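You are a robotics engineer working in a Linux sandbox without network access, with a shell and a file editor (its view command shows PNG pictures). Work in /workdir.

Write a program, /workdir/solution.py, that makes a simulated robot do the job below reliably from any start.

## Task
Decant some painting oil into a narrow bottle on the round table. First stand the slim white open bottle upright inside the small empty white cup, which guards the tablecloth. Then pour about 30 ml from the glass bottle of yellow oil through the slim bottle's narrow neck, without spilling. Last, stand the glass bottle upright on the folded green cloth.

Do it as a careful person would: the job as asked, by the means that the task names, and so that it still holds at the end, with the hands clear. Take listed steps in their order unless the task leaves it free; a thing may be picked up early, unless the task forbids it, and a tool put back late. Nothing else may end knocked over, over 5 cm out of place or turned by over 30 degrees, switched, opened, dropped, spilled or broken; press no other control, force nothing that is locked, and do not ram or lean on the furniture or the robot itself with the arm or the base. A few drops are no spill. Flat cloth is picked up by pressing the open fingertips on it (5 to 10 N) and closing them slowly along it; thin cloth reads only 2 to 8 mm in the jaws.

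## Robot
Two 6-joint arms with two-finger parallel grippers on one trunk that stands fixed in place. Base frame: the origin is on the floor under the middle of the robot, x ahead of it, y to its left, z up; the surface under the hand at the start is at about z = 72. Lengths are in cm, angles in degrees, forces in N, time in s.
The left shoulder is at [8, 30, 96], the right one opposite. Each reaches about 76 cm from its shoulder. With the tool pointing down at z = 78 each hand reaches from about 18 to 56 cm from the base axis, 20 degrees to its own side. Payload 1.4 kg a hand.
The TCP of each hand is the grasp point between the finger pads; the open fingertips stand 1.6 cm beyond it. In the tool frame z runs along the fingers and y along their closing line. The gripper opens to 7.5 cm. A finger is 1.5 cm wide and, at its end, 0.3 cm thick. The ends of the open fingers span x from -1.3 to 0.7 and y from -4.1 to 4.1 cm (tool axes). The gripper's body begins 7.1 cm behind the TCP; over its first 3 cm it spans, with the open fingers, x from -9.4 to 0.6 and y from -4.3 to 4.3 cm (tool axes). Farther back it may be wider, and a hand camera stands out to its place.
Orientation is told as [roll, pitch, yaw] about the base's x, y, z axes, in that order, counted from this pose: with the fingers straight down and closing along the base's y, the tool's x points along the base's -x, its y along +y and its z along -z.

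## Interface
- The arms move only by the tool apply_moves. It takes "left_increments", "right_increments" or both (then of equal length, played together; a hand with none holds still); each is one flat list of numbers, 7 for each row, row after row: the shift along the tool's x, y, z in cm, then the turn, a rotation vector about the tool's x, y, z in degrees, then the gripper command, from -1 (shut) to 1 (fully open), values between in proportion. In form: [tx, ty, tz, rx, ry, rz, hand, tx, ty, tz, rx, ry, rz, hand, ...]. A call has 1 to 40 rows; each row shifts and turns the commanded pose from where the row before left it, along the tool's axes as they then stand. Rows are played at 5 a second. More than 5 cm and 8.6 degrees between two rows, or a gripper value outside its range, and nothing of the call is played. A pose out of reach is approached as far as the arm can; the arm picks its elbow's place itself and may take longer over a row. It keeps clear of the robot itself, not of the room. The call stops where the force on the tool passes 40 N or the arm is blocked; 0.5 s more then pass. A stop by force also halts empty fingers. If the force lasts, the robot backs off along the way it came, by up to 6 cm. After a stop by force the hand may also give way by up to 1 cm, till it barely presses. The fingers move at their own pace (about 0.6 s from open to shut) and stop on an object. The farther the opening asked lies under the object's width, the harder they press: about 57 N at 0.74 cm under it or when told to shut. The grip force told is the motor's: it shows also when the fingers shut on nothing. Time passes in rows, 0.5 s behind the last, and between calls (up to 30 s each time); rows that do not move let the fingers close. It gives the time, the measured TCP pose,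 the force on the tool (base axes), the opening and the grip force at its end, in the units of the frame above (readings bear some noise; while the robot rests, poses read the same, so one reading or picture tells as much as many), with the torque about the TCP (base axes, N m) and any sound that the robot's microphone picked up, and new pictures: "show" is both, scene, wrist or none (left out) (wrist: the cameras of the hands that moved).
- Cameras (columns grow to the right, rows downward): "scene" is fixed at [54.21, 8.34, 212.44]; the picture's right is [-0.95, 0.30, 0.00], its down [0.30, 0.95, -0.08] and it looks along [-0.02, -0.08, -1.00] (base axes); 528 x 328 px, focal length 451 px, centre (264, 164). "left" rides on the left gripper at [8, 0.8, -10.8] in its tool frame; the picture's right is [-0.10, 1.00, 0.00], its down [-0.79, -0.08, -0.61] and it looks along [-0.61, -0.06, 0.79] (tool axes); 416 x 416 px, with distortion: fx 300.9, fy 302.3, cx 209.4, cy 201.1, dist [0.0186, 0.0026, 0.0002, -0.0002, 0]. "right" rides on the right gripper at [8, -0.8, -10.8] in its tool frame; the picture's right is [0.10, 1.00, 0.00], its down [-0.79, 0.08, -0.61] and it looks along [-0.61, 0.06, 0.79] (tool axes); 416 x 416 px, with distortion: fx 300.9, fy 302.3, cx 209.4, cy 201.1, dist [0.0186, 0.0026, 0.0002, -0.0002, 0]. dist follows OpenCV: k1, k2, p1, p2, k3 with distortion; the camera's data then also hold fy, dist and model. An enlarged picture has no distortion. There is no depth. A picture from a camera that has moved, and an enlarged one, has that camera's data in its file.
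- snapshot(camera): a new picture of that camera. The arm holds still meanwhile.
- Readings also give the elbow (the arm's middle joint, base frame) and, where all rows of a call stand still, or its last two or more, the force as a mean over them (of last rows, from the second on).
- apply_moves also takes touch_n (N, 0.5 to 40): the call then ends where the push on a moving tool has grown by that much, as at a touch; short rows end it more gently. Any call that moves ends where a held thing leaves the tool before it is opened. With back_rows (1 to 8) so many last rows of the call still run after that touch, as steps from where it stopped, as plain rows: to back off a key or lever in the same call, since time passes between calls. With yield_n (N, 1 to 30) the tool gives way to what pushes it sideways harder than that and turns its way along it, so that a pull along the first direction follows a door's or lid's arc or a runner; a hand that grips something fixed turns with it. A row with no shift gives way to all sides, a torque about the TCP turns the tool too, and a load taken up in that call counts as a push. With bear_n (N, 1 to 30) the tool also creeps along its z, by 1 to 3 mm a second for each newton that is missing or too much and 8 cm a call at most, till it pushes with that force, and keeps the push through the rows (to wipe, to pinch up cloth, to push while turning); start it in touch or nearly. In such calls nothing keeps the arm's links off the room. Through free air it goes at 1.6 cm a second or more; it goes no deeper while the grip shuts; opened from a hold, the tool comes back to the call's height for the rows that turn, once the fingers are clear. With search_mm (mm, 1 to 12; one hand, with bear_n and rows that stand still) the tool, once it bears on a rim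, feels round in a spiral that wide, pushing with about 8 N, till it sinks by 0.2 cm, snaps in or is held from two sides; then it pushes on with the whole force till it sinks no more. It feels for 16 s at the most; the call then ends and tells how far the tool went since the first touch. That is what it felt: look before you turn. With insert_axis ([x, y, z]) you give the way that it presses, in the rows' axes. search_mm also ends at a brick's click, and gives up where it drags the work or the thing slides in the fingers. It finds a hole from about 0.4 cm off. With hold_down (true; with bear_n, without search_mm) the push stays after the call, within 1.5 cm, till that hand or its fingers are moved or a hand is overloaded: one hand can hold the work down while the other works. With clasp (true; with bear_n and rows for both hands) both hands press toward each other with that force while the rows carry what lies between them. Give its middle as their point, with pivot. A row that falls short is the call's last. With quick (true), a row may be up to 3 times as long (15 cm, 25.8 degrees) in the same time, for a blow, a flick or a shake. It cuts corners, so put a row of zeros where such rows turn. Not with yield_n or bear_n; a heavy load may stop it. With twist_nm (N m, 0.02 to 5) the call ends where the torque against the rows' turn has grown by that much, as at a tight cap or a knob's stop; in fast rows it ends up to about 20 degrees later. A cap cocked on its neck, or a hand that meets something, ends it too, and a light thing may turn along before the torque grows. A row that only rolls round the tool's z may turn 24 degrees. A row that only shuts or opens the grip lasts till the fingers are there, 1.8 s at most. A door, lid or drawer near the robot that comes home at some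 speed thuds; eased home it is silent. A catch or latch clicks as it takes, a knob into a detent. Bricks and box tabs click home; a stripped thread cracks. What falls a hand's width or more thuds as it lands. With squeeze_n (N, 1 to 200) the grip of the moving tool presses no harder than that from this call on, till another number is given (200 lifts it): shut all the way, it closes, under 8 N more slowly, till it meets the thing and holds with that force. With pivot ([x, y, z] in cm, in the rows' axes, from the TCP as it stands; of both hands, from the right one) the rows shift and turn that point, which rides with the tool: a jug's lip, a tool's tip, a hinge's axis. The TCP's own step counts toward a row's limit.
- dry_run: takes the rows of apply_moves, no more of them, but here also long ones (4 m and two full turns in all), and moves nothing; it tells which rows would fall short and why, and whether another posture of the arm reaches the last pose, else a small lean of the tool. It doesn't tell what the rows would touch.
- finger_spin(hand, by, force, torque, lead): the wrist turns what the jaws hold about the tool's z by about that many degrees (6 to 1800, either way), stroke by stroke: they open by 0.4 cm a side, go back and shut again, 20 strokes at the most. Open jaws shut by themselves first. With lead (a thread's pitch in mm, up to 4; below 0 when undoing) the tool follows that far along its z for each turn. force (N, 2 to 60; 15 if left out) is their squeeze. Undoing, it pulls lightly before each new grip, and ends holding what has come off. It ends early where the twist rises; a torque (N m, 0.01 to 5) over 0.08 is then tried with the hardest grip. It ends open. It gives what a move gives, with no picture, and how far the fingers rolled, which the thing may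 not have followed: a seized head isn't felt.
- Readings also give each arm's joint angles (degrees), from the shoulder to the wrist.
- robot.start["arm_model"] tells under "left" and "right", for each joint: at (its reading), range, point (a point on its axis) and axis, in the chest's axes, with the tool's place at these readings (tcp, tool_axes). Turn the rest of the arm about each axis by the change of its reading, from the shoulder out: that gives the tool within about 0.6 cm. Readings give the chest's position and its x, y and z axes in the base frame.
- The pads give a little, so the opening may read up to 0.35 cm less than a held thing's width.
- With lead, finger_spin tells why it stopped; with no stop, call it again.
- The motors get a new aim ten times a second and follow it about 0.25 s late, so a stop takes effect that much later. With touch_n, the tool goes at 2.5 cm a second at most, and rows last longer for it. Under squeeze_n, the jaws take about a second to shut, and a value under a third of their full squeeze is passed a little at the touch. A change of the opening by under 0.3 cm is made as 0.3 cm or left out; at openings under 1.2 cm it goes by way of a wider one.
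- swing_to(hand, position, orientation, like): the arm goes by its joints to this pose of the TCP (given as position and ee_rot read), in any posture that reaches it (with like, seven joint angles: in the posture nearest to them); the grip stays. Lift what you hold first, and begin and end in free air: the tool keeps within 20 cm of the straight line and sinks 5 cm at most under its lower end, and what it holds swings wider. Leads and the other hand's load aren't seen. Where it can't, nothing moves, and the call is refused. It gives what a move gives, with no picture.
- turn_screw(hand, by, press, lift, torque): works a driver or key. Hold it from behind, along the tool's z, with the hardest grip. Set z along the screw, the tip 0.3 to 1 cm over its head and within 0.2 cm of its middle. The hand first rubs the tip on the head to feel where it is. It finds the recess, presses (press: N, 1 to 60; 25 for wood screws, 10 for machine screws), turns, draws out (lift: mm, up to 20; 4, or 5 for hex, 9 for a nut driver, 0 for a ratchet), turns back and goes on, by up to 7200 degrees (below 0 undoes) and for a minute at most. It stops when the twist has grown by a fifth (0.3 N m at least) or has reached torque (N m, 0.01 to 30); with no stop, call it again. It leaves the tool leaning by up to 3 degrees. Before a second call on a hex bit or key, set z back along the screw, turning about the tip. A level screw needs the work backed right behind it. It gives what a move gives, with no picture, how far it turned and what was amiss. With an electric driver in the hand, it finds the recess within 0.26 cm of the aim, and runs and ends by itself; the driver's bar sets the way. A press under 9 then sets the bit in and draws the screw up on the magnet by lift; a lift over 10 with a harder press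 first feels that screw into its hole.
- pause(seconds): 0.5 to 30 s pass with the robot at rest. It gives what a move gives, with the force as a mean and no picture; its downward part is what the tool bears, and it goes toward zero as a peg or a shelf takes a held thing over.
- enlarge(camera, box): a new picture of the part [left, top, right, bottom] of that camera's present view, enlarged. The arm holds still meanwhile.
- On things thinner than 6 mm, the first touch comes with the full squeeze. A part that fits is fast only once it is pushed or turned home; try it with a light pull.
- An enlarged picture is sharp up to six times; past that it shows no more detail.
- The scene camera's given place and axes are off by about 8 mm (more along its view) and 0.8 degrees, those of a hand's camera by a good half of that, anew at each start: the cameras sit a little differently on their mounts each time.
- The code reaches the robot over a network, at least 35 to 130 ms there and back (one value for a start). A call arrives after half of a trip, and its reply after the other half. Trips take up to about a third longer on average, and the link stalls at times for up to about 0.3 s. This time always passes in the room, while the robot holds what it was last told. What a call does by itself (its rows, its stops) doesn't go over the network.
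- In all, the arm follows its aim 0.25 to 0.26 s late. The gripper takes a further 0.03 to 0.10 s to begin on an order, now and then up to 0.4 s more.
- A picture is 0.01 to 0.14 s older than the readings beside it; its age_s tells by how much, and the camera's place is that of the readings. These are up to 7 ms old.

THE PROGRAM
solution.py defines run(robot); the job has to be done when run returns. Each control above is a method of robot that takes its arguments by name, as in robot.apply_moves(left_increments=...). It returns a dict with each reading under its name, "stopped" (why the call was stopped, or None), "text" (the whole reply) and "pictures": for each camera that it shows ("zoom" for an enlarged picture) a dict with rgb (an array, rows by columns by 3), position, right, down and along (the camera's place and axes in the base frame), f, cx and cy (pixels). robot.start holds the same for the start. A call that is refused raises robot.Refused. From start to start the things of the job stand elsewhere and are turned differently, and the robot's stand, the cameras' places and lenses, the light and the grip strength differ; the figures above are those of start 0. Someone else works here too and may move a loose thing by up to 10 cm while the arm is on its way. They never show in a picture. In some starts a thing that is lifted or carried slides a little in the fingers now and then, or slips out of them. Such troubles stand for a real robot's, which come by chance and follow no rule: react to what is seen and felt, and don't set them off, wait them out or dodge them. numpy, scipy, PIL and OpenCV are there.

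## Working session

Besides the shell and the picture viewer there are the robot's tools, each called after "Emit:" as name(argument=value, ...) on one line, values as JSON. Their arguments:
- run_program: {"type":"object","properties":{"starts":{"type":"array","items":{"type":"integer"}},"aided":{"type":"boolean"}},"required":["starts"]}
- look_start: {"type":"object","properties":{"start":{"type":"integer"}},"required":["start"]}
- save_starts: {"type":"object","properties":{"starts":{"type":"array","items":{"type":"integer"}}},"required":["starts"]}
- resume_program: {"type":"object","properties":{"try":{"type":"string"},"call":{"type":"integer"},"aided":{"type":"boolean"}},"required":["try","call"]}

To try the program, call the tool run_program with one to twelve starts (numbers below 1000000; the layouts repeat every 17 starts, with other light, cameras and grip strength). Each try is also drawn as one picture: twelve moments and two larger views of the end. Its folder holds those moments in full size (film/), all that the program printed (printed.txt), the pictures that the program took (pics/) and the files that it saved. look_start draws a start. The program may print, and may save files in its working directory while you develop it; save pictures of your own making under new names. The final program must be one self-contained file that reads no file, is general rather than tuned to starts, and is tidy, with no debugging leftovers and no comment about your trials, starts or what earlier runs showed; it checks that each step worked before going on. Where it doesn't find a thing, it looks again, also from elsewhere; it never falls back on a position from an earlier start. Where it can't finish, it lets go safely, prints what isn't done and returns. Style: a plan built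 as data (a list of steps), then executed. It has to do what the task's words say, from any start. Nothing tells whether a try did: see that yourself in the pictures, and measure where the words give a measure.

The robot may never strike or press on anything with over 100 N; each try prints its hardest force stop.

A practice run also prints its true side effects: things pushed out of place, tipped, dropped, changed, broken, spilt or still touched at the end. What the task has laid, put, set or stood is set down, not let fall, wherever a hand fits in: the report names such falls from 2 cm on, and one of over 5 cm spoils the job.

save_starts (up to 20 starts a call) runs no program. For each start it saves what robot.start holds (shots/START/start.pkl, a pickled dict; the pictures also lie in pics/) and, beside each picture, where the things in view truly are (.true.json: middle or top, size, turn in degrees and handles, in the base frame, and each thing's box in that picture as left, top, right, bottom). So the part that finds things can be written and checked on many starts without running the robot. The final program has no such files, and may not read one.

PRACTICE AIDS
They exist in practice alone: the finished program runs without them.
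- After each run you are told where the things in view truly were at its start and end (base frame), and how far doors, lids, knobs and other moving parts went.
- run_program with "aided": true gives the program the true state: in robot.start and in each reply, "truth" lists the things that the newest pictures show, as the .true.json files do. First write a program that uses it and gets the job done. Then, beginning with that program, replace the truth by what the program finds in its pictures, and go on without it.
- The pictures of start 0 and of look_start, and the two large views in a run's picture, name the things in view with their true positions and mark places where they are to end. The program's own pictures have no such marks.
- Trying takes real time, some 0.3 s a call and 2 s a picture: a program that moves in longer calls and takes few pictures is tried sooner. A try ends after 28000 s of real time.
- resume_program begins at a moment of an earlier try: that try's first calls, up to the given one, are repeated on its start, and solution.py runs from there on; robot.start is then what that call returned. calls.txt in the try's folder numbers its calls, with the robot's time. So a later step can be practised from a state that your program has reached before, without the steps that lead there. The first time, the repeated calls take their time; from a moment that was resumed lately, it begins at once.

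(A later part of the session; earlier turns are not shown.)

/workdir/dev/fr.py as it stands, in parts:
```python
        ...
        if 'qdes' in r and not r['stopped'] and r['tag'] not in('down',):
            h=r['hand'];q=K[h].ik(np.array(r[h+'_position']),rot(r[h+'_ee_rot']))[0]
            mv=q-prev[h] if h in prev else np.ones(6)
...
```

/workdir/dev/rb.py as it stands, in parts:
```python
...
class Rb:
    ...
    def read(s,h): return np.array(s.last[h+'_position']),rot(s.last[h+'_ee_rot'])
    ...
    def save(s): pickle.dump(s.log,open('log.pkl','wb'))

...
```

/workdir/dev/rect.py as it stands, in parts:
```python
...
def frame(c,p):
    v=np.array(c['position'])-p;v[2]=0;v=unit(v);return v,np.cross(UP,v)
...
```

View /workdir/dev/m.png

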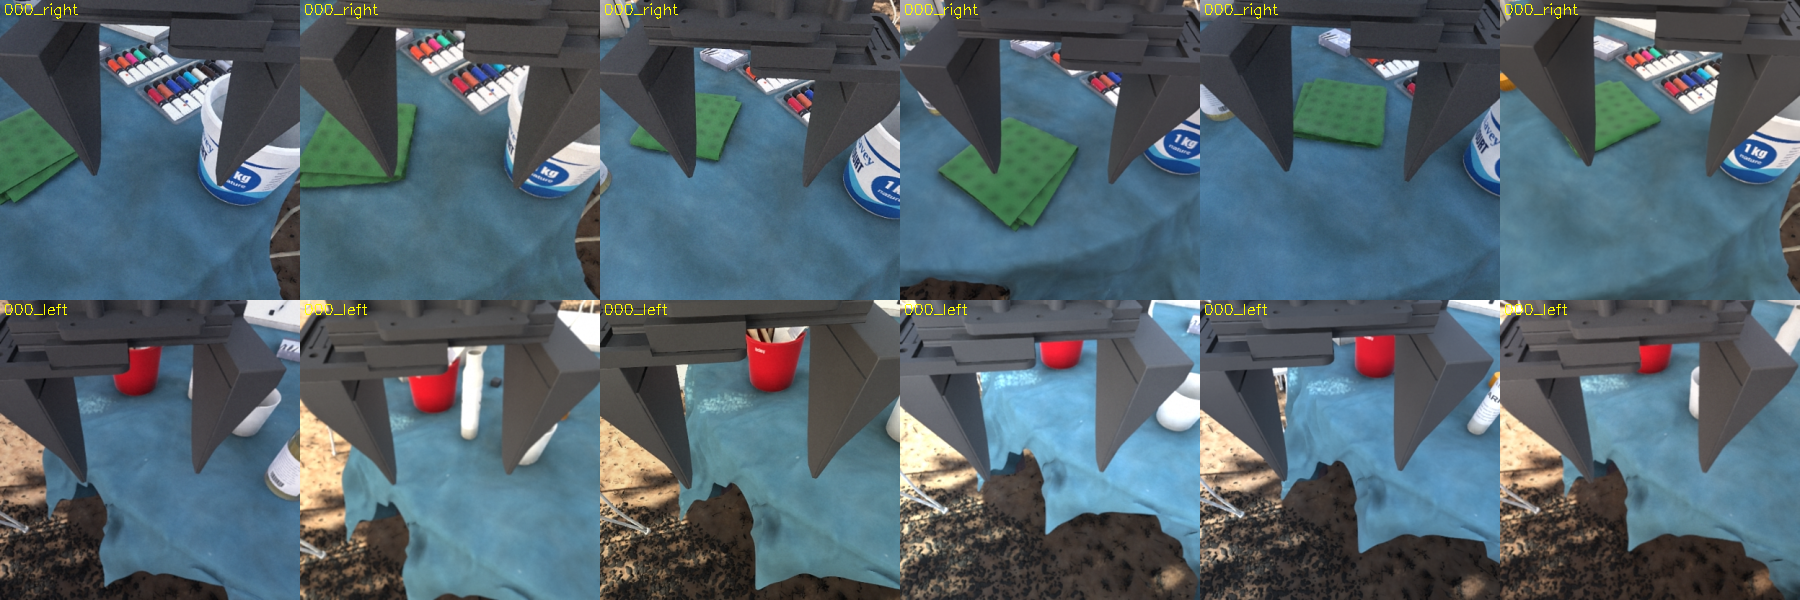

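```bash
mkdir -p /workdir/dev/parts; cd /workdir/dev/parts; cat > a_geometry.py <<'E'
"""Stand the slim bottle in the cup, pour 30 ml of oil into it, stand the oil bottle on the cloth.

Lengths are in cm, angles in degrees and volumes in ml; places are in the robot's base frame.
"""
import math
from dataclasses import dataclass
from itertools import product
from typing import Callable, NamedTuple

import cv2
import numpy as np
from scipy import ndimage

X, Y, UP = np.eye(3)
TABLE = 72.0
DOSE = 30.0


class Trouble(Exception):
    """Something did not go as it should have."""


# ---------------------------------------------------------------- geometry

def unit(v):
    return v / (np.linalg.norm(v, axis=-1, keepdims=True) + 1e-12)


def sin(angle):
    return math.sin(math.radians(angle))


def cos(angle):
    return math.cos(math.radians(angle))


def heading(angle):
    return np.array([cos(angle), sin(angle), 0.0])


def bearing(v):
    return math.degrees(math.atan2(v[1], v[0]))


def apart(a, b):
    """Level distance between two places."""
    return math.hypot(a[0] - b[0], a[1] - b[1])


def turn(vector):
    return cv2.Rodrigues(np.radians(np.asarray(vector, float)))[0]


def turn_vector(matrix):
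    return np.degrees(cv2.Rodrigues(matrix)[0].ravel())


def ramp(value, low, high):
    return np.clip((value - low) / (high - low), 0, 1)


class Pose:
    """A place p with axes R. A thing's pose has its origin at the foot and z along its axis."""

    def __init__(self, p=(0, 0, 0), R=np.eye(3)):
        self.p, self.R = np.asarray(p, float), R

    def __matmul__(self, other):
        if isinstance(other, Pose):
            return Pose(self @ other.p, self.R @ other.R)
        return self.p + other @ self.R.T

    def inverse(self):
        return Pose(-self.p @ self.R, self.R.T)

    def moved(self, shift):
        return Pose(self.p + shift, self.R)

    def turned(self, vector, pivot):
        R = turn(vector)
        return Pose(pivot + R @ (self.p - pivot), R @ self.R)

    def at(self, height):
        return self.p + height * self.R[:, 2]

    @property
    def tilt(self):
        return math.degrees(math.acos(np.clip(self.R[2, 2], -1, 1)))

    def path_to(self, other, stride, swing):
        """Poses on the straight way to another one, at most stride cm and swing degrees apart."""
        shift, vector = other.p - self.p, turn_vector(self.R.T @ other.R)
        n = int(max(np.linalg.norm(shift) / stride, np.linalg.norm(vector) / swing)) + 1
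        return [Pose(self.p + shift * k / n, self.R @ turn(vector * k / n)) for k in range(1, n + 1)]


def hand_axes(yaw, pitch, roll=0.0):
    """Tool axes with the fingers raised by pitch from straight down, toward the heading yaw."""
    return turn(yaw * UP) @ turn(-pitch * Y) @ turn(roll * X) @ np.diag([-1.0, 1.0, -1.0])

E
cat > b_things.py <<'E'

# ---------------------------------------------------------------- the things

class Side(NamedTuple):
    """The two flanks of a cone's section, from radius r0 at height h0 to r1 at h1."""
    r0: float
    h0: float
    r1: float
    h1: float
    weight: float = 1.0

    def trace(self, eye):
        n = max(2, round((self.h1 - self.h0) / 0.45))
        share = np.tile((np.arange(n) + 0.5) / n, 2)
        r, h = self.r0 + share * (self.r1 - self.r0), self.h0 + share * (self.h1 - self.h0)
        slope = (self.r1 - self.r0) / (self.h1 - self.h0)
        graze = (r + slope * (eye[:, 2:] - h)) / (np.hypot(eye[:, :1], eye[:, 1:2]) + 1e-6)
        angle = np.arctan2(eye[:, 1:2], eye[:, :1]) + np.repeat([1, -1], n) * np.arccos(np.clip(graze, -1, 1))
        radial = np.stack([np.cos(angle), np.sin(angle), 0 * angle], -1)
        points = r[:, None] * radial + h[:, None] * UP
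        along = (UP + slope * radial) * (self.h1 - self.h0) / n
        return points, along, radial - slope * UP, self.weight * (np.abs(graze) < 1)


class Ring(NamedTuple):
    """A circle: the 'top' or 'foot' edge of a solid, the 'upper' or 'lower' edge of a band, or a 'hole'."""
    r: float
    h: float
    kind: str
    weight: float = 1.0

    def trace(self, eye):
        n = 36
        angle = np.arange(n) * 2 * np.pi / n
        radial = np.stack([np.cos(angle), np.sin(angle), 0 * angle], -1)
        wall = eye @ radial.T > self.r
        above = eye[:, 2:] > self.h
        seen, outward = {
            "top": (wall != above, radial + UP),
            "foot": (wall == above, radial - UP),
            "upper": (wall, 0 * radial + UP),
            "lower": (wall, 0 * radial - UP),
            "hole": (above | (wall & False), -radial),
        }[self.kind]
        along = np.cross(UP, radial) * 2 * np.pi * self.r / n
        spread = np.zeros((len(eye), 1, 1))
        return spread + self.r * radial + self.h * UP, spread + along, spread + outward, self.weight * seen


class Crease(NamedTuple):
    """A straight edge, with a direction that leads out of the body."""
    start: tuple
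    end: tuple
    outward: tuple

    def trace(self, eye):
        n = 12
        along = np.subtract(self.end, self.start) / n
        spread = np.zeros((len(eye), n, 1))
        points = spread + self.start + (np.arange(n)[:, None] + 0.5) * along
        return points, spread + along, spread + self.outward, np.ones((len(eye), n))


def outline(edges, eye):
    """For eyes in a thing's own frame: points on its edges, outward normals square to the
    line of sight, and the length of edge that each point stands for."""
    points, along, outward, weight = (np.concatenate(part, 1) for part in zip(*(e.trace(eye) for e in edges)))
    across = np.cross(unit(points - eye[:, None]), along)
    normals = unit(across) * np.sign(np.sum(across * outward, -1, keepdims=True))
    return points, normals, weight * np.linalg.norm(across, axis=-1)


@dataclass(frozen=True, eq=False)
class Thing:
    """A round thing. cues are (colour map, edges, half width of the bands beside them) to
    search by; edges are the rims of its white parts to measure by."""
    name: str
    radius: float
    height: float
    cues: tuple = ()
    edges: tuple = ()


SLIM_HEIGHT, CUP_FLOOR = 15.0, 0.4
SLIM_HOLE = (Ring(0.93, SLIM_HEIGHT, "hole"),)
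SLIM_TOP = (Side(1.47, 12.0, 1.06, 13.0), Side(1.06, 13.0, 1.06, SLIM_HEIGHT), Ring(1.06, SLIM_HEIGHT, "top"))
SLIM_UPPER = (Side(1.5, 7.5, 1.47, 12.0),) + SLIM_TOP
SLIM_WHOLE = (Ring(1.42, 0.05, "foot"), Side(1.48, 0.2, 1.5, 7.5)) + SLIM_UPPER
CUP_WHOLE = (Ring(2.85, 0.05, "foot"), Side(2.9, 0.2, 3.65, 7.0), Ring(3.65, 7.0, "top"))
COLLAR_HEIGHT = 12.1
COLLAR = (Ring(1.48, 11.85, "foot"), Side(1.48, 11.85, 1.48, 12.35), Ring(1.48, 12.35, "top"))
LABEL = (Ring(2.9, 1.6, "lower", 0.4), Side(2.9, 1.6, 2.9, 7.4, 0.4), Ring(2.9, 7.4, "upper", 0.4))
OIL_BODY = (Ring(2.75, 0.4, "foot"), Side(2.85, 0.4, 2.85, 7.6), Ring(2.75, 7.6, "top"))

SLIM = Thing("slim bottle", 1.5, SLIM_HEIGHT, (("solid", SLIM_WHOLE, 0.5), ("white", SLIM_WHOLE, 0.5)),
             SLIM_WHOLE + SLIM_HOLE)
CUP = Thing("cup", 3.7, 7.0, (("solid", CUP_WHOLE, 0.6), ("white", CUP_WHOLE, 0.6)), CUP_WHOLE)
OIL = Thing("oil bottle", 2.9, 14.3, (("solid", OIL_BODY, 0.6), ("oil", OIL_BODY, 0.6), ("white", COLLAR, 0.25)),
            COLLAR + LABEL)
CLOTH = Thing("green cloth", 11.0, 2.1)

E
cat > c_vision.py <<'E'

# ---------------------------------------------------------------- pictures

class Sighting(NamedTuple):
    """seen is the pose as the camera's readings have it; place is the foot's position with the
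    camera's lean taken out; quality is the share of the outline that lies on edges."""
    seen: Pose
    place: np.ndarray
    quality: float


class View:
    """A picture with its camera and the colour maps that things are told by."""

    def __init__(self, picture, shift=0.0, pivot=None):
        self.eye = np.array(picture["position"], float) + shift
        self.pivot = self.eye if pivot is None else pivot
        self.axes = np.array([picture["right"], picture["down"], picture["along"]], float)
        self.focal = np.array([picture["f"], picture.get("fy", picture["f"])])
        self.centre = np.array([picture["cx"], picture["cy"]]) - 0.5
        self.bulge = picture.get("dist", (0.0,))[0]
        rgb = cv2.GaussianBlur(np.asarray(picture["rgb"], np.float32), (0, 0), 0.7) + 6
        r, g, b = rgb.transpose(2, 0, 1)
        self.size = np.array(r.shape[::-1])
        low, high = rgb.min(2), rgb.max(2)
        blue = (b - r) / (b + r)
        tablecloth = ramp(blue, 0.16, 0.28) * ramp((g - r) / (g + r), 0.08, 0.18)
        shade = np.median(r[tablecloth > 0.9]) if np.mean(tablecloth > 0.9) > 0.02 else 60.0
        self.maps = {
            "light": np.sqrt(low / 255),
            "solid": 1 - tablecloth,
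            "white": ramp(low / shade, 1.2, 2.0) * ramp(low / high, 0.55, 0.7),
            "oil": ramp((np.minimum(r, g) - b) / (np.minimum(r, g) + b), 0.0, 0.12),
            "green": ramp((g - np.maximum(r, b)) / g, 0.15, 0.3),
            "amber": (r - b) / (r + b + 20),
        }

    def project(self, points):
        local = (points - self.eye) @ self.axes.T
        xy = local[..., :2] / np.maximum(local[..., 2:], 0.1)
        return self.centre + self.focal * xy * (1 + self.bulge * np.sum(xy * xy, -1, keepdims=True))

    def sample(self, image, points):
        """The image's values at these places; nan outside the picture."""
        uv = self.project(points)
        return ndimage.map_coordinates(image, [uv[..., 1], uv[..., 0]], order=1, cval=np.nan)

    def match(self, cues, feet, R=np.eye(3)):
        """For a thing at each of these places, how much its colours fall off across its outline."""
        total = 0.0
        for colour, edges, band in cues:
            points, normals, length = outline(edges, (self.eye - feet) @ R)
            inner, outer = (self.sample(self.maps[colour], feet[:, None] + (points + d * normals) @ R.T)
                            for d in (-band, band))
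            drop = inner - outer
            shown = np.sum(length * np.isfinite(drop), 1)
            total += np.nansum(length * drop, 1) / np.maximum(shown, 0.8 * length.sum(1) + 1e-6)
        return total / len(cues)

    def fit(self, edges, expected, pivot, spread, reach=0.7, offset=0.0, colour="light"):
        """Pull an outline onto the picture's edges. The pose may shift from the expected one
        and lean about pivot; spread holds the likely size of each (x, y, z, lean)."""
        sigma = np.array([*spread, spread[3], 1e-3])
        state = np.concatenate([np.zeros(3) + offset, np.zeros(3)])
        pixel = np.linalg.norm(expected.at(8) - self.eye) / self.focal[0]
        fine = max(0.06, 1.5 * pixel)
        for span in np.geomspace(max(reach, 2 * fine), 2 * fine, 7):
            pose = expected.moved(state[:3]).turned(state[3:], pivot)
            points, normals, length = (a[0] for a in outline(edges, (pose.inverse() @ self.eye)[None]))
            points, normals = pose @ points, normals @ pose.R.T
            image = cv2.GaussianBlur(self.maps[colour], (0, 0), max(0.5, span / pixel / 10))
            gaps, strength = self._nearest_edges(image, points, normals, span)
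            whole = length.sum()
            shown = np.sum(length * np.isfinite(gaps))
            gaps, strength = np.nan_to_num(gaps), np.nan_to_num(strength)
            slopes = np.hstack([normals, np.radians(np.cross(points - pivot, normals))])
            change = np.zeros(6)
            for _ in range(6):
                agree = 1 / (1 + ((gaps - slopes @ change) / (0.3 * span)) ** 2) ** 2
                weight = length * strength * agree / (0.5 * fine) ** 2
                change = np.linalg.solve((slopes.T * weight) @ slopes + np.diag(sigma ** -2),
                                         (slopes.T * weight) @ gaps - state / sigma ** 2)
            state += change
        close = np.abs(gaps - slopes @ change) < fine
        quality = np.sum(length * strength * close) / max(shown, 0.6 * whole, 1e-6)
        return Sighting(expected.moved(state[:3]).turned(state[3:], pivot), expected.p + state[:3], quality)

    def _nearest_edges(self, image, points, normals, span):
        """Along each normal: how far off the image falls most steeply, and how clearly (0 to 1)."""
        steps = np.linspace(-1.25, 1.25, 31) * span
        values = self.sample(image, points[:, None] + steps[:, None] * normals[:, None])
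        fall = np.nan_to_num(values[:, :-4] - values[:, 4:])
        fall = np.maximum(fall, -0.35 * fall)
        steps, rows = steps[2:-2], np.arange(len(points))
        peak = (fall[:, 1:-1] >= fall[:, :-2]) & (fall[:, 1:-1] > fall[:, 2:])
        merit = peak * np.sqrt(fall[:, 1:-1]) * np.exp(-0.5 * (steps[1:-1] / (0.8 * span)) ** 2)
        k = merit.argmax(1) + 1
        before, top, after = fall[rows, k - 1], fall[rows, k], fall[rows, k + 1]
        nudge = np.clip(0.5 * (after - before) / (2 * top - before - after + 1e-9), -0.5, 0.5)
        gaps = np.where(np.isfinite(values).all(1), steps[k] + nudge * (steps[1] - steps[0]), np.nan)
        return gaps, ramp(top, 0.008, 0.04) * (merit.max(1) > 0) * np.isfinite(gaps)


def grid(centre, *axes):
    """Places around centre; each axis is (direction, half width, step)."""
    places = np.array(centre, float)[None]
    for direction, half, step in axes:
        n = round(half / step)
        places = (places[:, None] + np.arange(-n, n + 1)[:, None] * step * direction).reshape(-1, 3)
    return places

E
cd ..; cat > build.sh <<'E'
#!/bin/bash
cd /workdir/dev; cat parts/*.py > prog.py
E
chmod +x build.sh; ./build.sh; cat > t_scene.py <<'E'
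import pickle,json,sys,time
from prog import *
np.set_printoptions(suppress=True,linewidth=200,precision=2)
NAMES={SLIM:'empty var',CUP:'mixing',OIL:'linseed',CLOTH:'folded'}
def truth(s):
    d=json.load(open(f'../shots/{s}/pics/000_scene.true.json'));d=d if isinstance(d,list) else d['things']
    return {k:np.array([t['centre'] for t in d if t['name'].startswith(n) and 'centre' in t][0]) for k,n in NAMES.items() if any(t['name'].startswith(n) and 'centre' in t for t in d)}
if __name__=='__main__':
  for s in range(17):
    st=pickle.load(open(f'../shots/{s}/start.pkl','rb'));v=View(st['pictures']['scene']);T=truth(s);o=''
    feet=grid([57,5,TABLE],(X,28,0.6),(Y,32,0.6));t0=time.time()
    for th in(SLIM,CUP,OIL):
        sc=v.match(th.cues,feet);d=np.hypot(*(feet-T[th])[:,:2].T);i=np.argmax(np.where(d<4,sc,-9));j=np.argmax(np.where(d>6,sc,-9))
        o+=' | %.2f %s next %.2f %s'%(sc[i],(feet[i]-T[th])[:2].round(1),sc[j],feet[j][:2].round(0))
    print(s,o,'%.1fs'%(time.time()-t0))
E
python t_scene.py
```

```text
0  | 0.59 [-0.9  0.2] next 0.70 [34.  2.] | 0.47 [-0.6  0.3] next 0.40 [46.  9.] | 0.46 [-1.  -0.1] next 0.28 [34.  2.] 8.6s
1  | 0.38 [ 0.5 -0.1] next 0.54 [34. -0.] | 0.51 [ 0.9 -0.3] next 0.59 [41. -2.] | 0.40 [ 0.8 -0.8] next 0.24 [ 80. -21.] 7.9s
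2  | 0.40 [1.1 0.2] next 0.61 [35. -8.] | 0.49 [ 1.1 -0.3] next 0.50 [46. -8.] | 0.31 [ 0.6 -1.1] next 0.23 [35. -8.] 7.0s
3  | 0.61 [0.5 0.1] next 0.55 [41. -5.] | 0.70 [1.1 0.2] next 0.63 [64. -6.] | 0.41 [ 0.5 -0.2] next 0.33 [40. -3.] 8.5s
4  | 0.39 [-2.5  0.7] next 0.57 [38. -6.] | 0.48 [-2.8  0.3] next 0.45 [ 41. -13.] | 0.34 [-2.4  0.4] next 0.27 [37. -6.] 8.3s
5  | 0.68 [0.3 0.8] next 0.46 [41. -5.] | 0.81 [0.9 1. ] next 0.64 [62. -6.] | 0.41 [1.2 0.9] next 0.31 [39. -5.] 8.0s
6  | 0.41 [1.2 0.4] next 0.44 [39. -2.] | 0.39 [0.2 0.2] next 0.52 [48.  4.] | 0.40 [ 1.  -0.1] next 0.32 [41. -2.] 7.7s
7  | 0.44 [1. 0.] next 0.45 [39. -3.] | 0.36 [1.6 0.1] next 0.45 [49.  3.] | 0.31 [ 0.9 -0.2] next 0.31 [41. -2.] 6.9s
8  | 0.50 [0.3 1.3] next 0.74 [39. -1.] | 0.35 [0.1 1.3] next 0.32 [79. 25.] | 0.46 [0.5 1.1] next 0.30 [40. -1.] 7.7s
9  | 0.66 [-1.1  0.4] next 0.53 [37. -9.] | 0.63 [-0.8  0.1] next 0.42 [ 85. -23.] | 0.51 [-0.9  0.1] next 0.32 [39. -9.] 7.0s
10  | 0.47 [-1.8 -2.1] next 0.66 [37. -3.] | 0.46 [-1.7 -1.7] next 0.35 [ 85. -18.] | 0.53 [-1.6 -1.9] next 0.34 [37. -3.] 7.6s
11  | 0.50 [-0.9  1.2] next 0.54 [37. -9.] | 0.63 [-0.7  1.7] next 0.57 [46. -6.] | 0.57 [-0.9  1.8] next 0.29 [37. -9.] 7.4s
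12  | 0.70 [0.4 0.1] next 0.54 [31. -2.] | 0.81 [ 0.5 -0.4] next 0.45 [43.  1.] | 0.41 [0.7 0.1] next 0.38 [34. -3.] 7.3s
13  | 0.60 [1.2 1.3] next 0.50 [39. -3.] | 0.87 [0.6 1.1] next 0.65 [61. -3.] | 0.38 [0.4 1. ] next 0.30 [39. -3.] 7.9s
14  | 0.56 [0.5 0.8] next 0.49 [41. -5.] | 0.72 [0.1 0.5] next 0.59 [52. -0.] | 0.37 [-0.1  0.7] next 0.28 [39. -5.] 7.2s
15  | 0.59 [-0.7  0.6] next 0.77 [36. -2.] | 0.75 [-0.8  0.7] next 0.59 [49.  1.] | 0.41 [-0.9  0.4] next 0.32 [35. -2.] 7.5s
16  | 0.45 [1.6 0.7] next 0.72 [39. -2.] | 0.42 [0.9 0.9] next 0.34 [80. 25.] | 0.34 [0.8 0.3] next 0.31 [40. -1.] 7.6s
```

```bash
cd /workdir/dev; cat > t_crop.py <<'E'
from t_scene import *
from PIL import Image
ims=[]
for s in (0,1,2,4,6,7,8,10,12,15,16,3):
    st=pickle.load(open(f'../shots/{s}/start.pkl','rb'));v=View(st['pictures']['scene']);T=truth(s)
    c=v.project(np.array([55,8,77.])).astype(int);rgb=np.pad(st['pictures']['scene']['rgb'],((90,90),(90,90),(0,0)))
    ims.append(cv2.resize(rgb[c[1]+10:c[1]+170,c[0]+10:c[0]+170],None,fx=2.6,fy=2.6,interpolation=cv2.INTER_CUBIC))
Image.fromarray(np.vstack([np.hstack(ims[i:i+4]) for i in(0,4,8)])).save('m.png')
E
python t_crop.py
```

```text
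(no output)
```

View /workdir/dev/m.png

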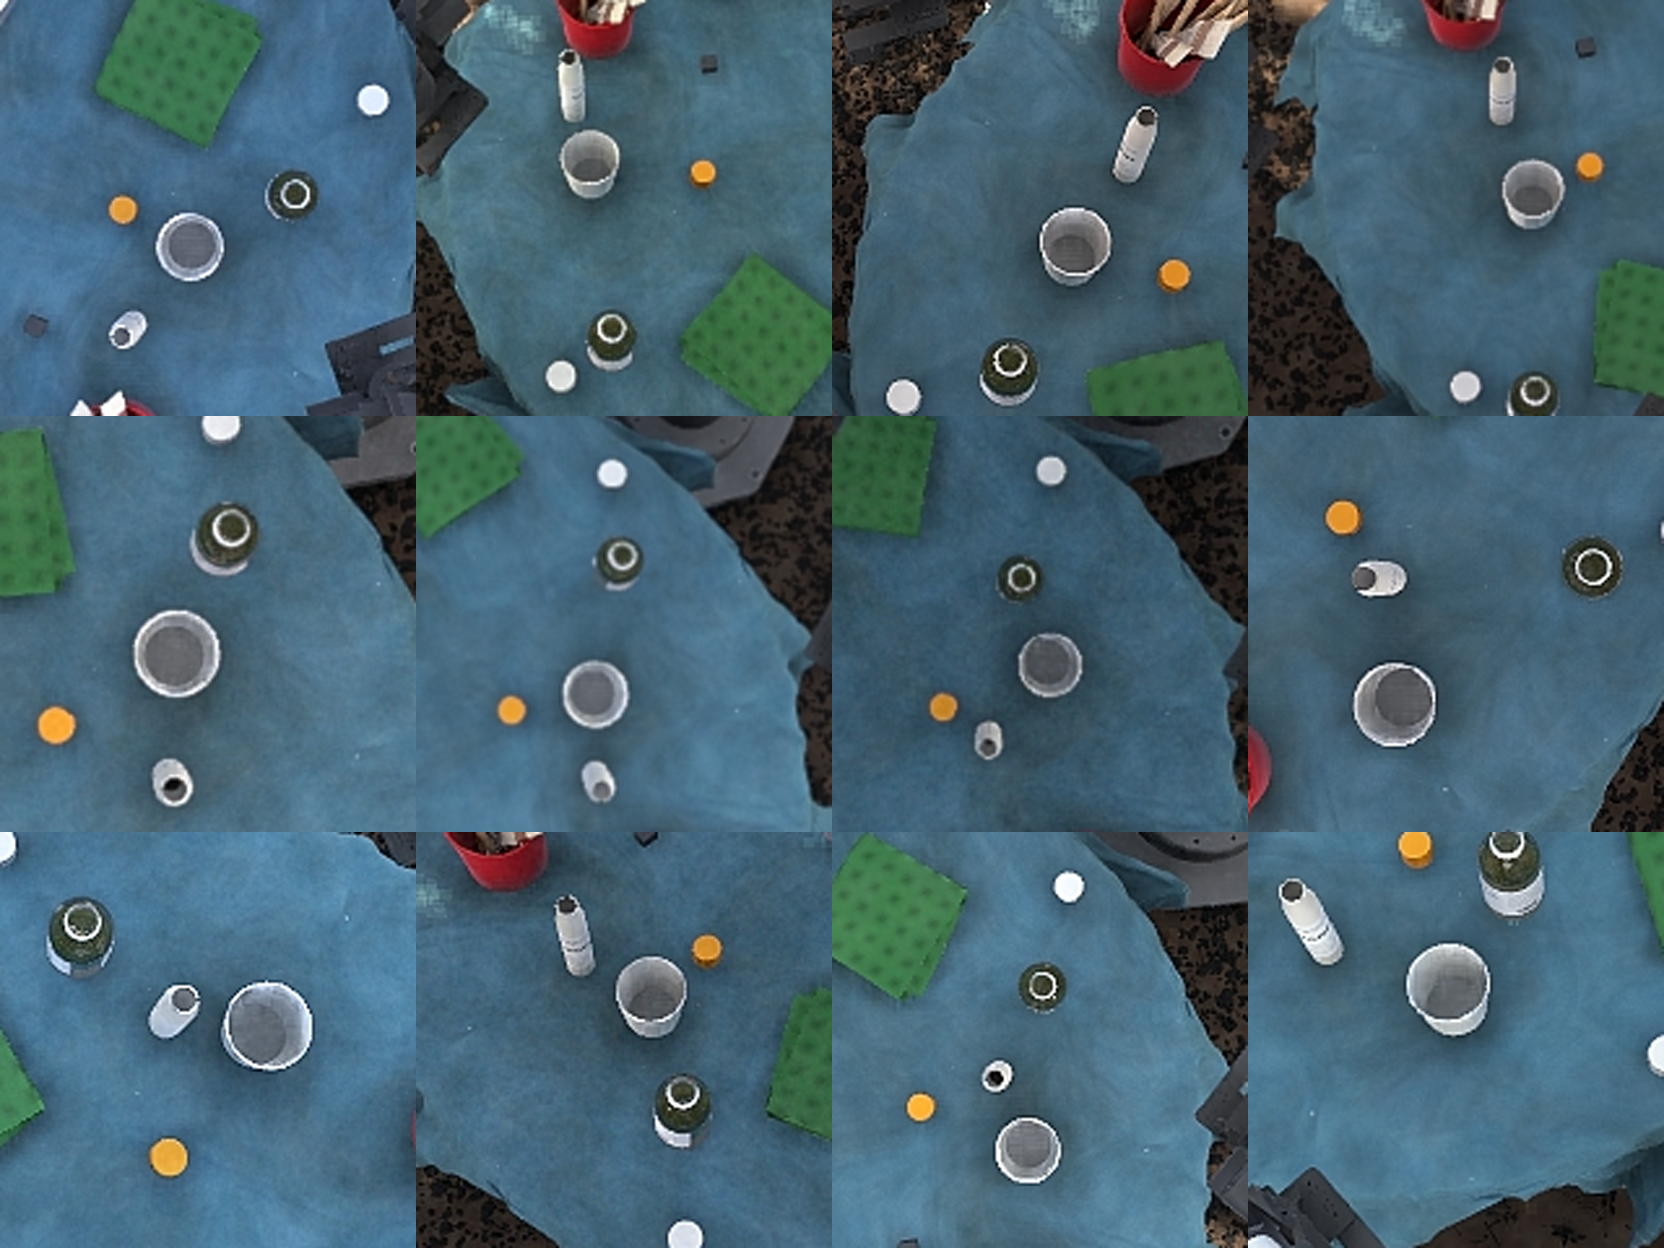

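```bash
cd /workdir/dev/parts; python - <<'E'
s=open('b_things.py').read()
a=s.index('class Ring');b=s.index('class Crease');c=s.index('def outline')
s=s[:a]+'''class Ring(NamedTuple):
    """A circle: the 'top' or 'foot' edge of a solid, the 'upper' or 'lower' edge of a band, or a 'hole'."""
    r: float
    h: float
    kind: str
    weight: float = 1.0

    def trace(self, eye):
        n = 36
        angle = np.arange(n) * 2 * np.pi / n
        radial = np.stack([np.cos(angle), np.sin(angle), 0 * angle], -1)
        facing = eye @ radial.T > self.r
        rise = np.repeat((eye[:, 2:] - self.h) / (np.hypot(eye[:, :1], eye[:, 1:2]) + 1e-6), n, 1)
        seen, outward = {
            "top": (facing != (rise > 0), radial + UP),
            "foot": (facing == (rise > 0), radial - UP),
            "upper": (facing, UP),
            "lower": (facing, -UP),
            "hole": (rise > 0.3, -radial),
        }[self.kind]
        along = np.cross(UP, radial) * 2 * np.pi * self.r / n
        spread = np.zeros((len(eye), n, 1))
        return spread + self.r * radial + self.h * UP, spread + along, spread + outward, self.weight * seen


'''+s[b:c]+'''class Shape(NamedTuple):
    """Edges, and the discs (radius, height) of the body that may lie before or behind them."""
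    edges: tuple
    discs: tuple = ()

    def outline(self, eye):
        """For eyes in the thing's own frame: points on the edges, their outward normals square
        to the line of sight, and the visible length of edge that each point stands for."""
        traces = []
        for edge in self.edges:
            points, along, outward, weight = edge.trace(eye)
            across = np.cross(unit(points - eye[:, None]), along)
            normals = unit(across) * np.sign(np.sum(across * outward, -1, keepdims=True))
            length = weight * np.linalg.norm(across, axis=-1)
            rays = points + 0.1 * normals - eye[:, None]
            for r, h in self.discs if getattr(edge, "kind", "") != "hole" else ():
                hits = eye[:, None] + rays * (h - eye[:, None, 2:]) / (rays[..., 2:] + 1e-9)
                length = length * (np.hypot(hits[..., 0], hits[..., 1]) > r)
            traces.append((points, normals, length))
        return (np.concatenate(part, 1) for part in zip(*traces))


class Cue(NamedTuple):
    """A colour map is high at depths inside a shape's outline and lower, by full, at beyond outside it."""
    colour: str
    shape: Shape
    depths: tuple
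    beyond: float = None
    full: float = 1.0


@dataclass(frozen=True, eq=False)
class Thing:
    """A round thing: cues to search it by, and the shape of its white parts to measure it by."""
    name: str
    radius: float
    height: float
    cues: tuple = ()
    shape: Shape = None


SLIM_HEIGHT, CUP_FLOOR, COLLAR_HEIGHT = 15.0, 0.4, 12.1
SLIM_DISCS = ((1.42, 0.05), (1.47, 7.5), (1.47, 10.0), (1.47, 12.0), (1.06, SLIM_HEIGHT))
SLIM_HOLE = (Ring(0.93, SLIM_HEIGHT, "hole"),)
SLIM_TOP = (Ring(1.47, 12.0, "top"), Side(1.47, 12.0, 1.06, 13.0), Side(1.06, 13.0, 1.06, SLIM_HEIGHT),
            Ring(1.06, SLIM_HEIGHT, "top"))
SLIM_UPPER = (Side(1.5, 7.5, 1.48, 12.0),) + SLIM_TOP
SLIM_WHOLE = (Ring(1.42, 0.05, "foot"), Side(1.48, 0.2, 1.5, 7.5)) + SLIM_UPPER
CUP_SHAPE = Shape((Ring(2.85, 0.05, "foot"), Side(2.9, 0.2, 3.65, 7.0), Ring(3.65, 7.0, "top")),
                  ((2.85, 0.05), (3.65, 7.0)))
COLLAR = (Ring(1.48, 11.85, "foot"), Side(1.48, 11.85, 1.48, 12.35), Ring(1.48, 12.35, "top"))
LABEL = (Ring(2.9, 1.6, "lower", 0.4), Side(2.9, 1.6, 2.9, 7.4, 0.4), Ring(2.9, 7.4, "upper", 0.4))
OIL_BODY = Shape((Ring(2.75, 0.4, "foot"), Side(2.85, 0.4, 2.85, 7.6), Ring(2.8, 7.6, "top")),
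                 ((2.75, 0.4), (2.8, 7.6)))

SLIM = Thing("slim bottle", 1.5, SLIM_HEIGHT,
             (Cue("white", Shape(SLIM_WHOLE, SLIM_DISCS), (0.5,), 0.6),
              Cue("light", Shape(SLIM_HOLE), (0.15,), 0.6, 0.06)),
             Shape(SLIM_WHOLE + SLIM_HOLE, SLIM_DISCS))
CUP = Thing("cup", 3.7, 7.0, (Cue("white", CUP_SHAPE, (0.4, 0.8, 2.0), 0.6),), CUP_SHAPE)
OIL = Thing("oil bottle", 2.9, 14.3,
            (Cue("solid", OIL_BODY, (0.6,), 0.7),
             Cue("oil", Shape((Ring(2.0, 7.5, "top"), Ring(2.0, 7.5, "foot"))), (0.0,), None, 0.5),
             Cue("light", Shape(COLLAR), (0.12,), 0.4, 0.2)),
            Shape(COLLAR + LABEL))
CLOTH = Thing("green cloth", 11.0, 2.1)

'''
open('b_things.py','w').write(s)
s=open('c_vision.py').read()
a=s.index('        blue = (b - r)');b=s.index('    def project')
s=s[:a]+'''        cyan = (g + b - 2 * r) / (g + b + 2 * r)
        tablecloth = (cyan > 0.17) & (b > g)
        tint, shade = ((np.median(cyan[tablecloth]), np.median(r[tablecloth])) if tablecloth.mean() > 0.02
                       else (0.3, 60.0))
        solid = 1 - ramp(cyan / tint, 0.4, 0.7)
        self.maps = {
            "light": np.sqrt(low / 255),
            "solid": solid,
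            "white": ramp(low / shade, 1.05, 1.55) * ramp(low / high, 0.55, 0.7) * solid,
            "oil": ramp((np.minimum(r, g) - b) / (np.minimum(r, g) + b), 0.0, 0.1),
            "green": ramp((g - np.maximum(r, b)) / g, 0.15, 0.3),
            "amber": (r - b) / (r + b + 20),
        }

'''+s[b:]
a=s.index('    def match');b=s.index('    def fit')
s=s[:a]+'''    def match(self, thing, feet, R=np.eye(3)):
        """How well (0 to 1) the thing would explain the picture with its foot at each of these places."""
        worth = self.sample(self.maps["solid"], feet + 0.45 * thing.height * R[:, 2]) > 0.5
        scores, feet = worth.astype(float), feet[worth]
        for cue in thing.cues if worth.any() else ():
            points, normals, length = cue.shape.outline((self.eye - feet) @ R)

            def colour(out):
                return self.sample(self.maps[cue.colour], feet[:, None] + (points + out * normals) @ R.T)

            value = np.mean([colour(-d) for d in cue.depths], 0) - (colour(cue.beyond) if cue.beyond else 0)
            whole, shown = length.sum(1), np.sum(length * np.isfinite(value), 1)
            mean = np.nansum(length * value, 1) / np.maximum(shown, 0.8 * whole + 1e-6)
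            scores[worth] *= np.where(whole > 0, np.clip(mean / cue.full, 0.1, 1), 1)
        return scores

'''+s[b:]
s=s.replace("def fit(self, edges,","def fit(self, shape,").replace("outline(edges, (pose.inverse() @ self.eye)[None])","shape.outline((pose.inverse() @ self.eye)[None])")
open('c_vision.py','w').write(s)
E
cd ..; ./build.sh; sed -i 's/v.match(th.cues,feet)/v.match(th,feet)/; s/(X,28,0.6),(Y,32,0.6)/(X,28,0.4),(Y,32,0.4)/' t_scene.py; python t_scene.py
```

```text
0  | 0.93 [-0.5  0.2] next 0.76 [45.  9.] | 0.84 [-0.8  0.1] next 0.55 [ 81. -13.] | 0.09 [-0.8  0.1] next 0.08 [80. 29.] 2.9s
1  | 0.81 [ 0.7 -0.1] next 0.54 [35.  1.] | 0.85 [ 0.9 -0.3] next 0.51 [ 83. -13.] | 1.00 [ 0.8 -0.6] next 0.12 [75. 28.] 3.9s
2  | 0.82 [1.1 0. ] next 0.55 [35. -7.] | 0.85 [ 1.1 -0.5] next 0.55 [ 84. -21.] | 0.99 [ 0.8 -0.7] next 0.11 [75. 21.] 3.5s
3  | 0.88 [ 1.3 -0.3] next 0.43 [41. -4.] | 0.87 [0.7 0. ] next 0.56 [64. -7.] | 0.87 [ 1.1 -0.4] next 0.10 [83. 27.] 3.0s
4  | 0.76 [-2.5  0.7] next 0.47 [38. -5.] | 0.79 [-2.4  0.7] next 0.50 [71. 13.] | 0.89 [-2.4  0.4] next 0.07 [79. 29.] 3.7s
5  | 0.83 [0.7 1.2] next 0.42 [40. -5.] | 0.92 [0.7 1. ] next 0.57 [63. -7.] | 0.70 [1.  0.7] next 0.16 [82. 28.] 3.4s
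6  | 0.85 [1.  0.2] next 0.44 [39. -2.] | 0.80 [0.6 0. ] next 0.43 [ 79. -27.] | 0.84 [0.8 0.1] next 0.04 [36. 18.] 3.4s
7  | 0.96 [ 1.2 -0.6] next 0.56 [78. 23.] | 0.80 [ 1.2 -0.5] next 0.51 [80. 23.] | 0.09 [ 0.9 -0.6] next 0.05 [77. 24.] 3.4s
8  | 0.98 [0.5 1.5] next 0.66 [51.  3.] | 0.83 [0.5 1.7] next 0.57 [79. 25.] | 0.08 [0.7 1.1] next 0.06 [76. 25.] 3.4s
9  | 0.89 [-1.1  0. ] next 0.69 [57. -6.] | 0.81 [-1.   0.3] next 0.52 [ 85. -23.] | 0.10 [-0.7  0.1] next 0.06 [78. 23.] 4.5s
10  | 0.87 [-1.6 -1.9] next 0.58 [ 83. -18.] | 0.74 [-1.7 -1.7] next 0.63 [ 84. -18.] | 1.00 [-1.6 -1.7] next 0.11 [82. 23.] 3.1s
11  | 0.88 [-0.7  1.6] next 0.56 [37. -8.] | 0.85 [-0.9  1.7] next 0.59 [ 84. -22.] | 0.53 [-0.7  1.8] next 0.06 [52. 29.] 5.9s
12  | 0.94 [ 0.2 -0.3] next 0.39 [33. -3.] | 0.82 [ 0.1 -0.6] next 0.43 [75. 34.] | 0.09 [0.3 0.1] next 0.06 [73. 31.] 3.0s
13  | 0.82 [1.2 0.9] next 0.43 [40. -4.] | 0.86 [0.4 1.1] next 0.57 [61. -3.] | 0.87 [0.8 0.8] next 0.16 [83. 28.] 3.7s
14  | 0.82 [0.9 0.6] next 0.55 [40. -5.] | 0.88 [0.1 0.5] next 0.48 [71.  9.] | 0.55 [0.3 0.5] next 0.12 [83. 28.] 4.3s
15  | 0.83 [-0.5  1. ] next 0.47 [37. -2.] | 0.90 [-0.8  0.5] next 0.54 [ 85. -15.] | 0.69 [-0.5  0.6] next 0.08 [77. 31.] 3.2s
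16  | 0.93 [1.2 0.5] next 0.45 [50.  4.] | 0.85 [1.3 0.7] next 0.57 [80. 25.] | 0.71 [1.2 0.3] next 0.06 [76. 26.] 2.8s
```

```bash
cd /workdir/dev; cat > t_col.py <<'E'
from t_scene import *
for s in range(17):
    st=pickle.load(open(f'../shots/{s}/start.pkl','rb'));v=View(st['pictures']['scene']);T=truth(s);rgb=st['pictures']['scene']['rgb'].astype(float)
    f=grid([*T[CUP][:2],72],(X,3,.3),(Y,3,.3));off=f[np.argmax(v.match(CUP,f))]-[*T[CUP][:2],72]
    o=np.array([*T[OIL][:2],72])+off
    ring=lambda c,r,h: c+np.array([[r*cos(a),r*sin(a),h] for a in range(0,360,10)])
    col=lambda P: np.array([np.nanmedian(v.sample(rgb[...,k],P)) for k in range(3)]).round()
    print(s,'oil',col(ring(o,2.1,7.5)),col(ring(o,0.5,7.5)),'cloth',col(ring(o,6,0)),'cup',col(ring(np.array([*T[CUP][:2],72])+off,3.3,6.8)),'green',col(ring(T[CLOTH],3,1)))
E
python t_col.py
```

```text
0 oil [54. 66. 61.] [57. 60. 48.] cloth [ 66. 103. 131.] cup [159. 169. 189.] green [ 59. 117.  78.]
1 oil [54. 62. 49.] [89. 90. 78.] cloth [ 68. 101. 116.] cup [161. 165. 163.] green [ 60. 113.  66.]
2 oil [52. 56. 41.] [54. 55. 36.] cloth [ 63.  92. 108.] cup [123. 122. 123.] green [ 55. 101.  61.]
3 oil [64. 70. 55.] [72. 73. 56.] cloth [ 69. 106. 128.] cup [161. 172. 178.] green [ 61. 120.  76.]
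4 oil [47. 52. 40.] [77. 76. 71.] cloth [ 60.  90. 107.] cup [155. 153. 155.] green [ 56. 105.  64.]
5 oil [58. 67. 51.] [75. 78. 63.] cloth [ 67. 105. 129.] cup [154. 166. 170.] green [ 57. 115.  74.]
6 oil [65. 70. 65.] [127. 127. 124.] cloth [ 70. 105. 125.] cup [169. 172. 178.] green [ 64. 120.  74.]
7 oil [57. 67. 60.] [120. 124. 121.] cloth [ 68. 105. 128.] cup [171. 175. 180.] green [ 57. 112.  71.]
8 oil [46. 58. 59.] [46. 50. 36.] cloth [ 54.  85. 105.] cup [ 99. 105. 111.] green [47. 91. 57.]
9 oil [62. 71. 60.] [65. 69. 52.] cloth [ 75. 118. 146.] cup [184. 190. 196.] green [ 69. 137.  89.]
10 oil [48. 52. 41.] [55. 56. 42.] cloth [ 66.  97. 118.] cup [157. 158. 166.] green [ 57. 107.  66.]
11 oil [54. 60. 50.] [119. 124. 124.] cloth [ 71. 108. 131.] cup [158. 167. 174.] green [ 61. 117.  76.]
12 oil [75. 91. 87.] [143. 152. 146.] cloth [ 76. 123. 154.] cup [184. 200. 216.] green [ 62. 128.  83.]
13 oil [53. 60. 48.] [61. 64. 47.] cloth [ 60.  94. 118.] cup [129. 136. 146.] green [ 53. 103.  67.]
14 oil [54. 63. 51.] [127. 131. 127.] cloth [ 54.  87. 106.] cup [129. 138. 146.] green [48. 95. 60.]
15 oil [47. 58. 49.] [85. 88. 86.] cloth [ 64. 100. 123.] cup [153. 156. 160.] green [ 52. 102.  65.]
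16 oil [53. 70. 65.] [63. 66. 49.] cloth [ 74. 112. 135.] cup [162. 171. 176.] green [ 66. 127.  78.]
```

```bash
cd /workdir/dev; python - <<'E'
s=open('parts/c_vision.py').read()
s=s.replace('''        self.maps = {''','''        white = ramp(low / shade, 1.05, 1.55) * ramp(low / high, 0.55, 0.7) * solid
        self.maps = {''').replace('''"white": ramp(low / shade, 1.05, 1.55) * ramp(low / high, 0.55, 0.7) * solid,''','''"white": white,''').replace('''ramp((np.minimum(r, g) - b) / (np.minimum(r, g) + b), 0.0, 0.1),''','''ramp((g - b) / (g + b), -0.06, 0.02) * (1 - white) * solid,
            "dark": 1 - np.sqrt(high / 255),''')
open('parts/c_vision.py','w').write(s)
E
./build.sh; python t_scene.py | cut -d'|' -f1,4 | tr '\n' ' '; cat > draw.py <<'E'
from prog import *
from PIL import Image
from scipy.spatial.transform import Rotation as Rot
def tool_pose(r,h): return Pose(r[h+'_position'],Rot.from_euler('xyz',r[h+'_ee_rot'],degrees=True).as_matrix()@np.diag([-1.,1,-1]))
def overlay(pic,v,items,k=2,text=''):
    im=cv2.resize(np.ascontiguousarray(pic['rgb']),None,fx=k,fy=k,interpolation=cv2.INTER_CUBIC)
    for shape,pose,col in items:
        if isinstance(shape,np.ndarray): P=pose@shape
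        else:
            P,N,L=(a[0] for a in shape.outline((pose.inverse()@v.eye)[None]));P=pose@P[L>0]
        for u in (v.project(P)+0.5)*k-0.5:
            if np.abs(u).max()<5000: cv2.circle(im,tuple(int(x) for x in np.round(u*4)),5,col,-1,cv2.LINE_AA,2)
    if im.shape[0]==im.shape[1]: im=np.ascontiguousarray(im[::-1,::-1])
    cv2.putText(im,text,(3,16),0,0.55,(0,0,0),3);cv2.putText(im,text,(3,16),0,0.55,(255,255,0),1)
    return im
def sheet(ims,cols,out='/workdir/dev/m.png'):
    H=max(i.shape[0] for i in ims);ims=[np.pad(i,((0,H-i.shape[0]),(0,0),(0,0))) for i in ims]
    rows=[np.hstack(ims[i:i+cols]) for i in range(0,len(ims),cols)];W=max(r.shape[1] for r in rows)
    Image.fromarray(np.vstack([np.pad(r,((0,0),(0,W-r.shape[1]),(0,0))) for r in rows])).save(out)
E
cat > t_fing.py <<'E'
import pickle
from draw import *
from scipy.optimize import least_squares
np.set_printoptions(suppress=True,linewidth=200,precision=2)
def fingers(q):
    return Shape(tuple(e for s in(1,-1) for e in(
        Crease((0.7,s*q[0],1.3),(0.7,s*q[1],-3.5),(0,s,0)),
        Crease((q[2],s*3.75,1.0),(q[3],s*3.75,-2.0),(0,-s,0)))))
q=np.array([4.1,5.7,-1.5,-4.7])
S=[pickle.load(open(f'../shots/{s}/start.pkl','rb')) for s in range(17)]
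for it in range(4):
    D=[];ims=[];T=[]
    for st in S:
        for h in('left','right'):
            v=View(st['pictures'][h]);tp=tool_pose(st,h)
            f=v.fit(fingers(q),tp,tp.p,(0.4,0.4,0.4,0.3),0.9,colour='dark');T.append(np.r_[(f.place-tp.p)@tp.R,f.quality])
            P,N,L=(a[0] for a in fingers(q).outline((f.seen.inverse()@v.eye)[None]))
            g,w=v._nearest_edges(v.maps['dark'],f.seen@P,N@f.seen.R.T,0.2);D.append(np.where(w>0.5,g,np.nan))
            ims.append(overlay(st['pictures'][h],v,[(fingers(q),f.seen,(255,0,0))],1.5,'%.2f'%f.quality))
    T=np.array(T);print(q,T[0::2].mean(0),T[1::2].mean(0),T.std(0),T[:,3].min());M=np.nanmedian(D,0).reshape(4,12);print(M)
    break
sheet(ims[:6],3)
E
python t_fing.py
```

```text
0  | 0.90 [-0.8  0.1] next 0.06 [75. 34.] 3.3s 1  | 1.00 [ 0.8 -0.6] next 0.10 [75. 28.] 3.3s 2  | 0.99 [ 0.8 -0.7] next 0.08 [58.  3.] 4.2s 3  | 0.87 [ 1.1 -0.4] next 0.10 [83. 27.] 3.3s 4  | 0.94 [-2.8  0.4] next 0.09 [75. 25.] 4.1s 5  | 0.86 [1.  0.7] next 0.16 [82. 28.] 4.0s 6  | 1.00 [0.8 0.1] next 0.08 [35. 13.] 3.7s 7  | 0.77 [ 0.9 -0.6] next 0.08 [77. 25.] 4.3s 8  | 0.83 [0.7 1.1] next 0.06 [76. 25.] 3.8s 9  | 0.89 [-0.7  0.1] next 0.10 [74. 18.] 4.7s 10  | 1.00 [-1.6 -1.7] next 0.08 [77. 29.] 3.5s 11  | 0.94 [-0.7  1.8] next 0.06 [52. 29.] 6.1s 12  | 0.72 [0.3 0.1] next 0.09 [69. 24.] 3.1s 13  | 0.88 [0.8 0.8] next 0.15 [83. 28.] 4.0s 14  | 0.90 [0.3 0.5] next 0.12 [83. 28.] 4.6s 15  | 0.87 [-0.5  0.6] next 0.12 [74. 29.] 4.0s 16  | 1.00 [1.2 0.3] next 0.13 [76. 26.] 4.0s [ 4.1  5.7 -1.5 -4.7] [-0.21  0.01 -0.65  0.65] [-0.12 -0.04 -0.63  0.64] [0.28 0.25 0.25 0.11] 0.4262898954489707
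[[ 0.05  0.   -0.04 -0.09 -0.09 -0.07 -0.05 -0.03 -0.01  0.    0.02  0.04]
 [ 0.01 -0.01 -0.04 -0.05 -0.08 -0.09 -0.12 -0.15 -0.16 -0.17 -0.19 -0.02]
 [ 0.06  0.01 -0.04 -0.09 -0.09 -0.08 -0.06 -0.03 -0.01  0.01  0.03  0.05]
 [ 0.02 -0.01 -0.03 -0.05 -0.08 -0.1  -0.12 -0.14 -0.16 -0.18  0.02 -0.03]]
```

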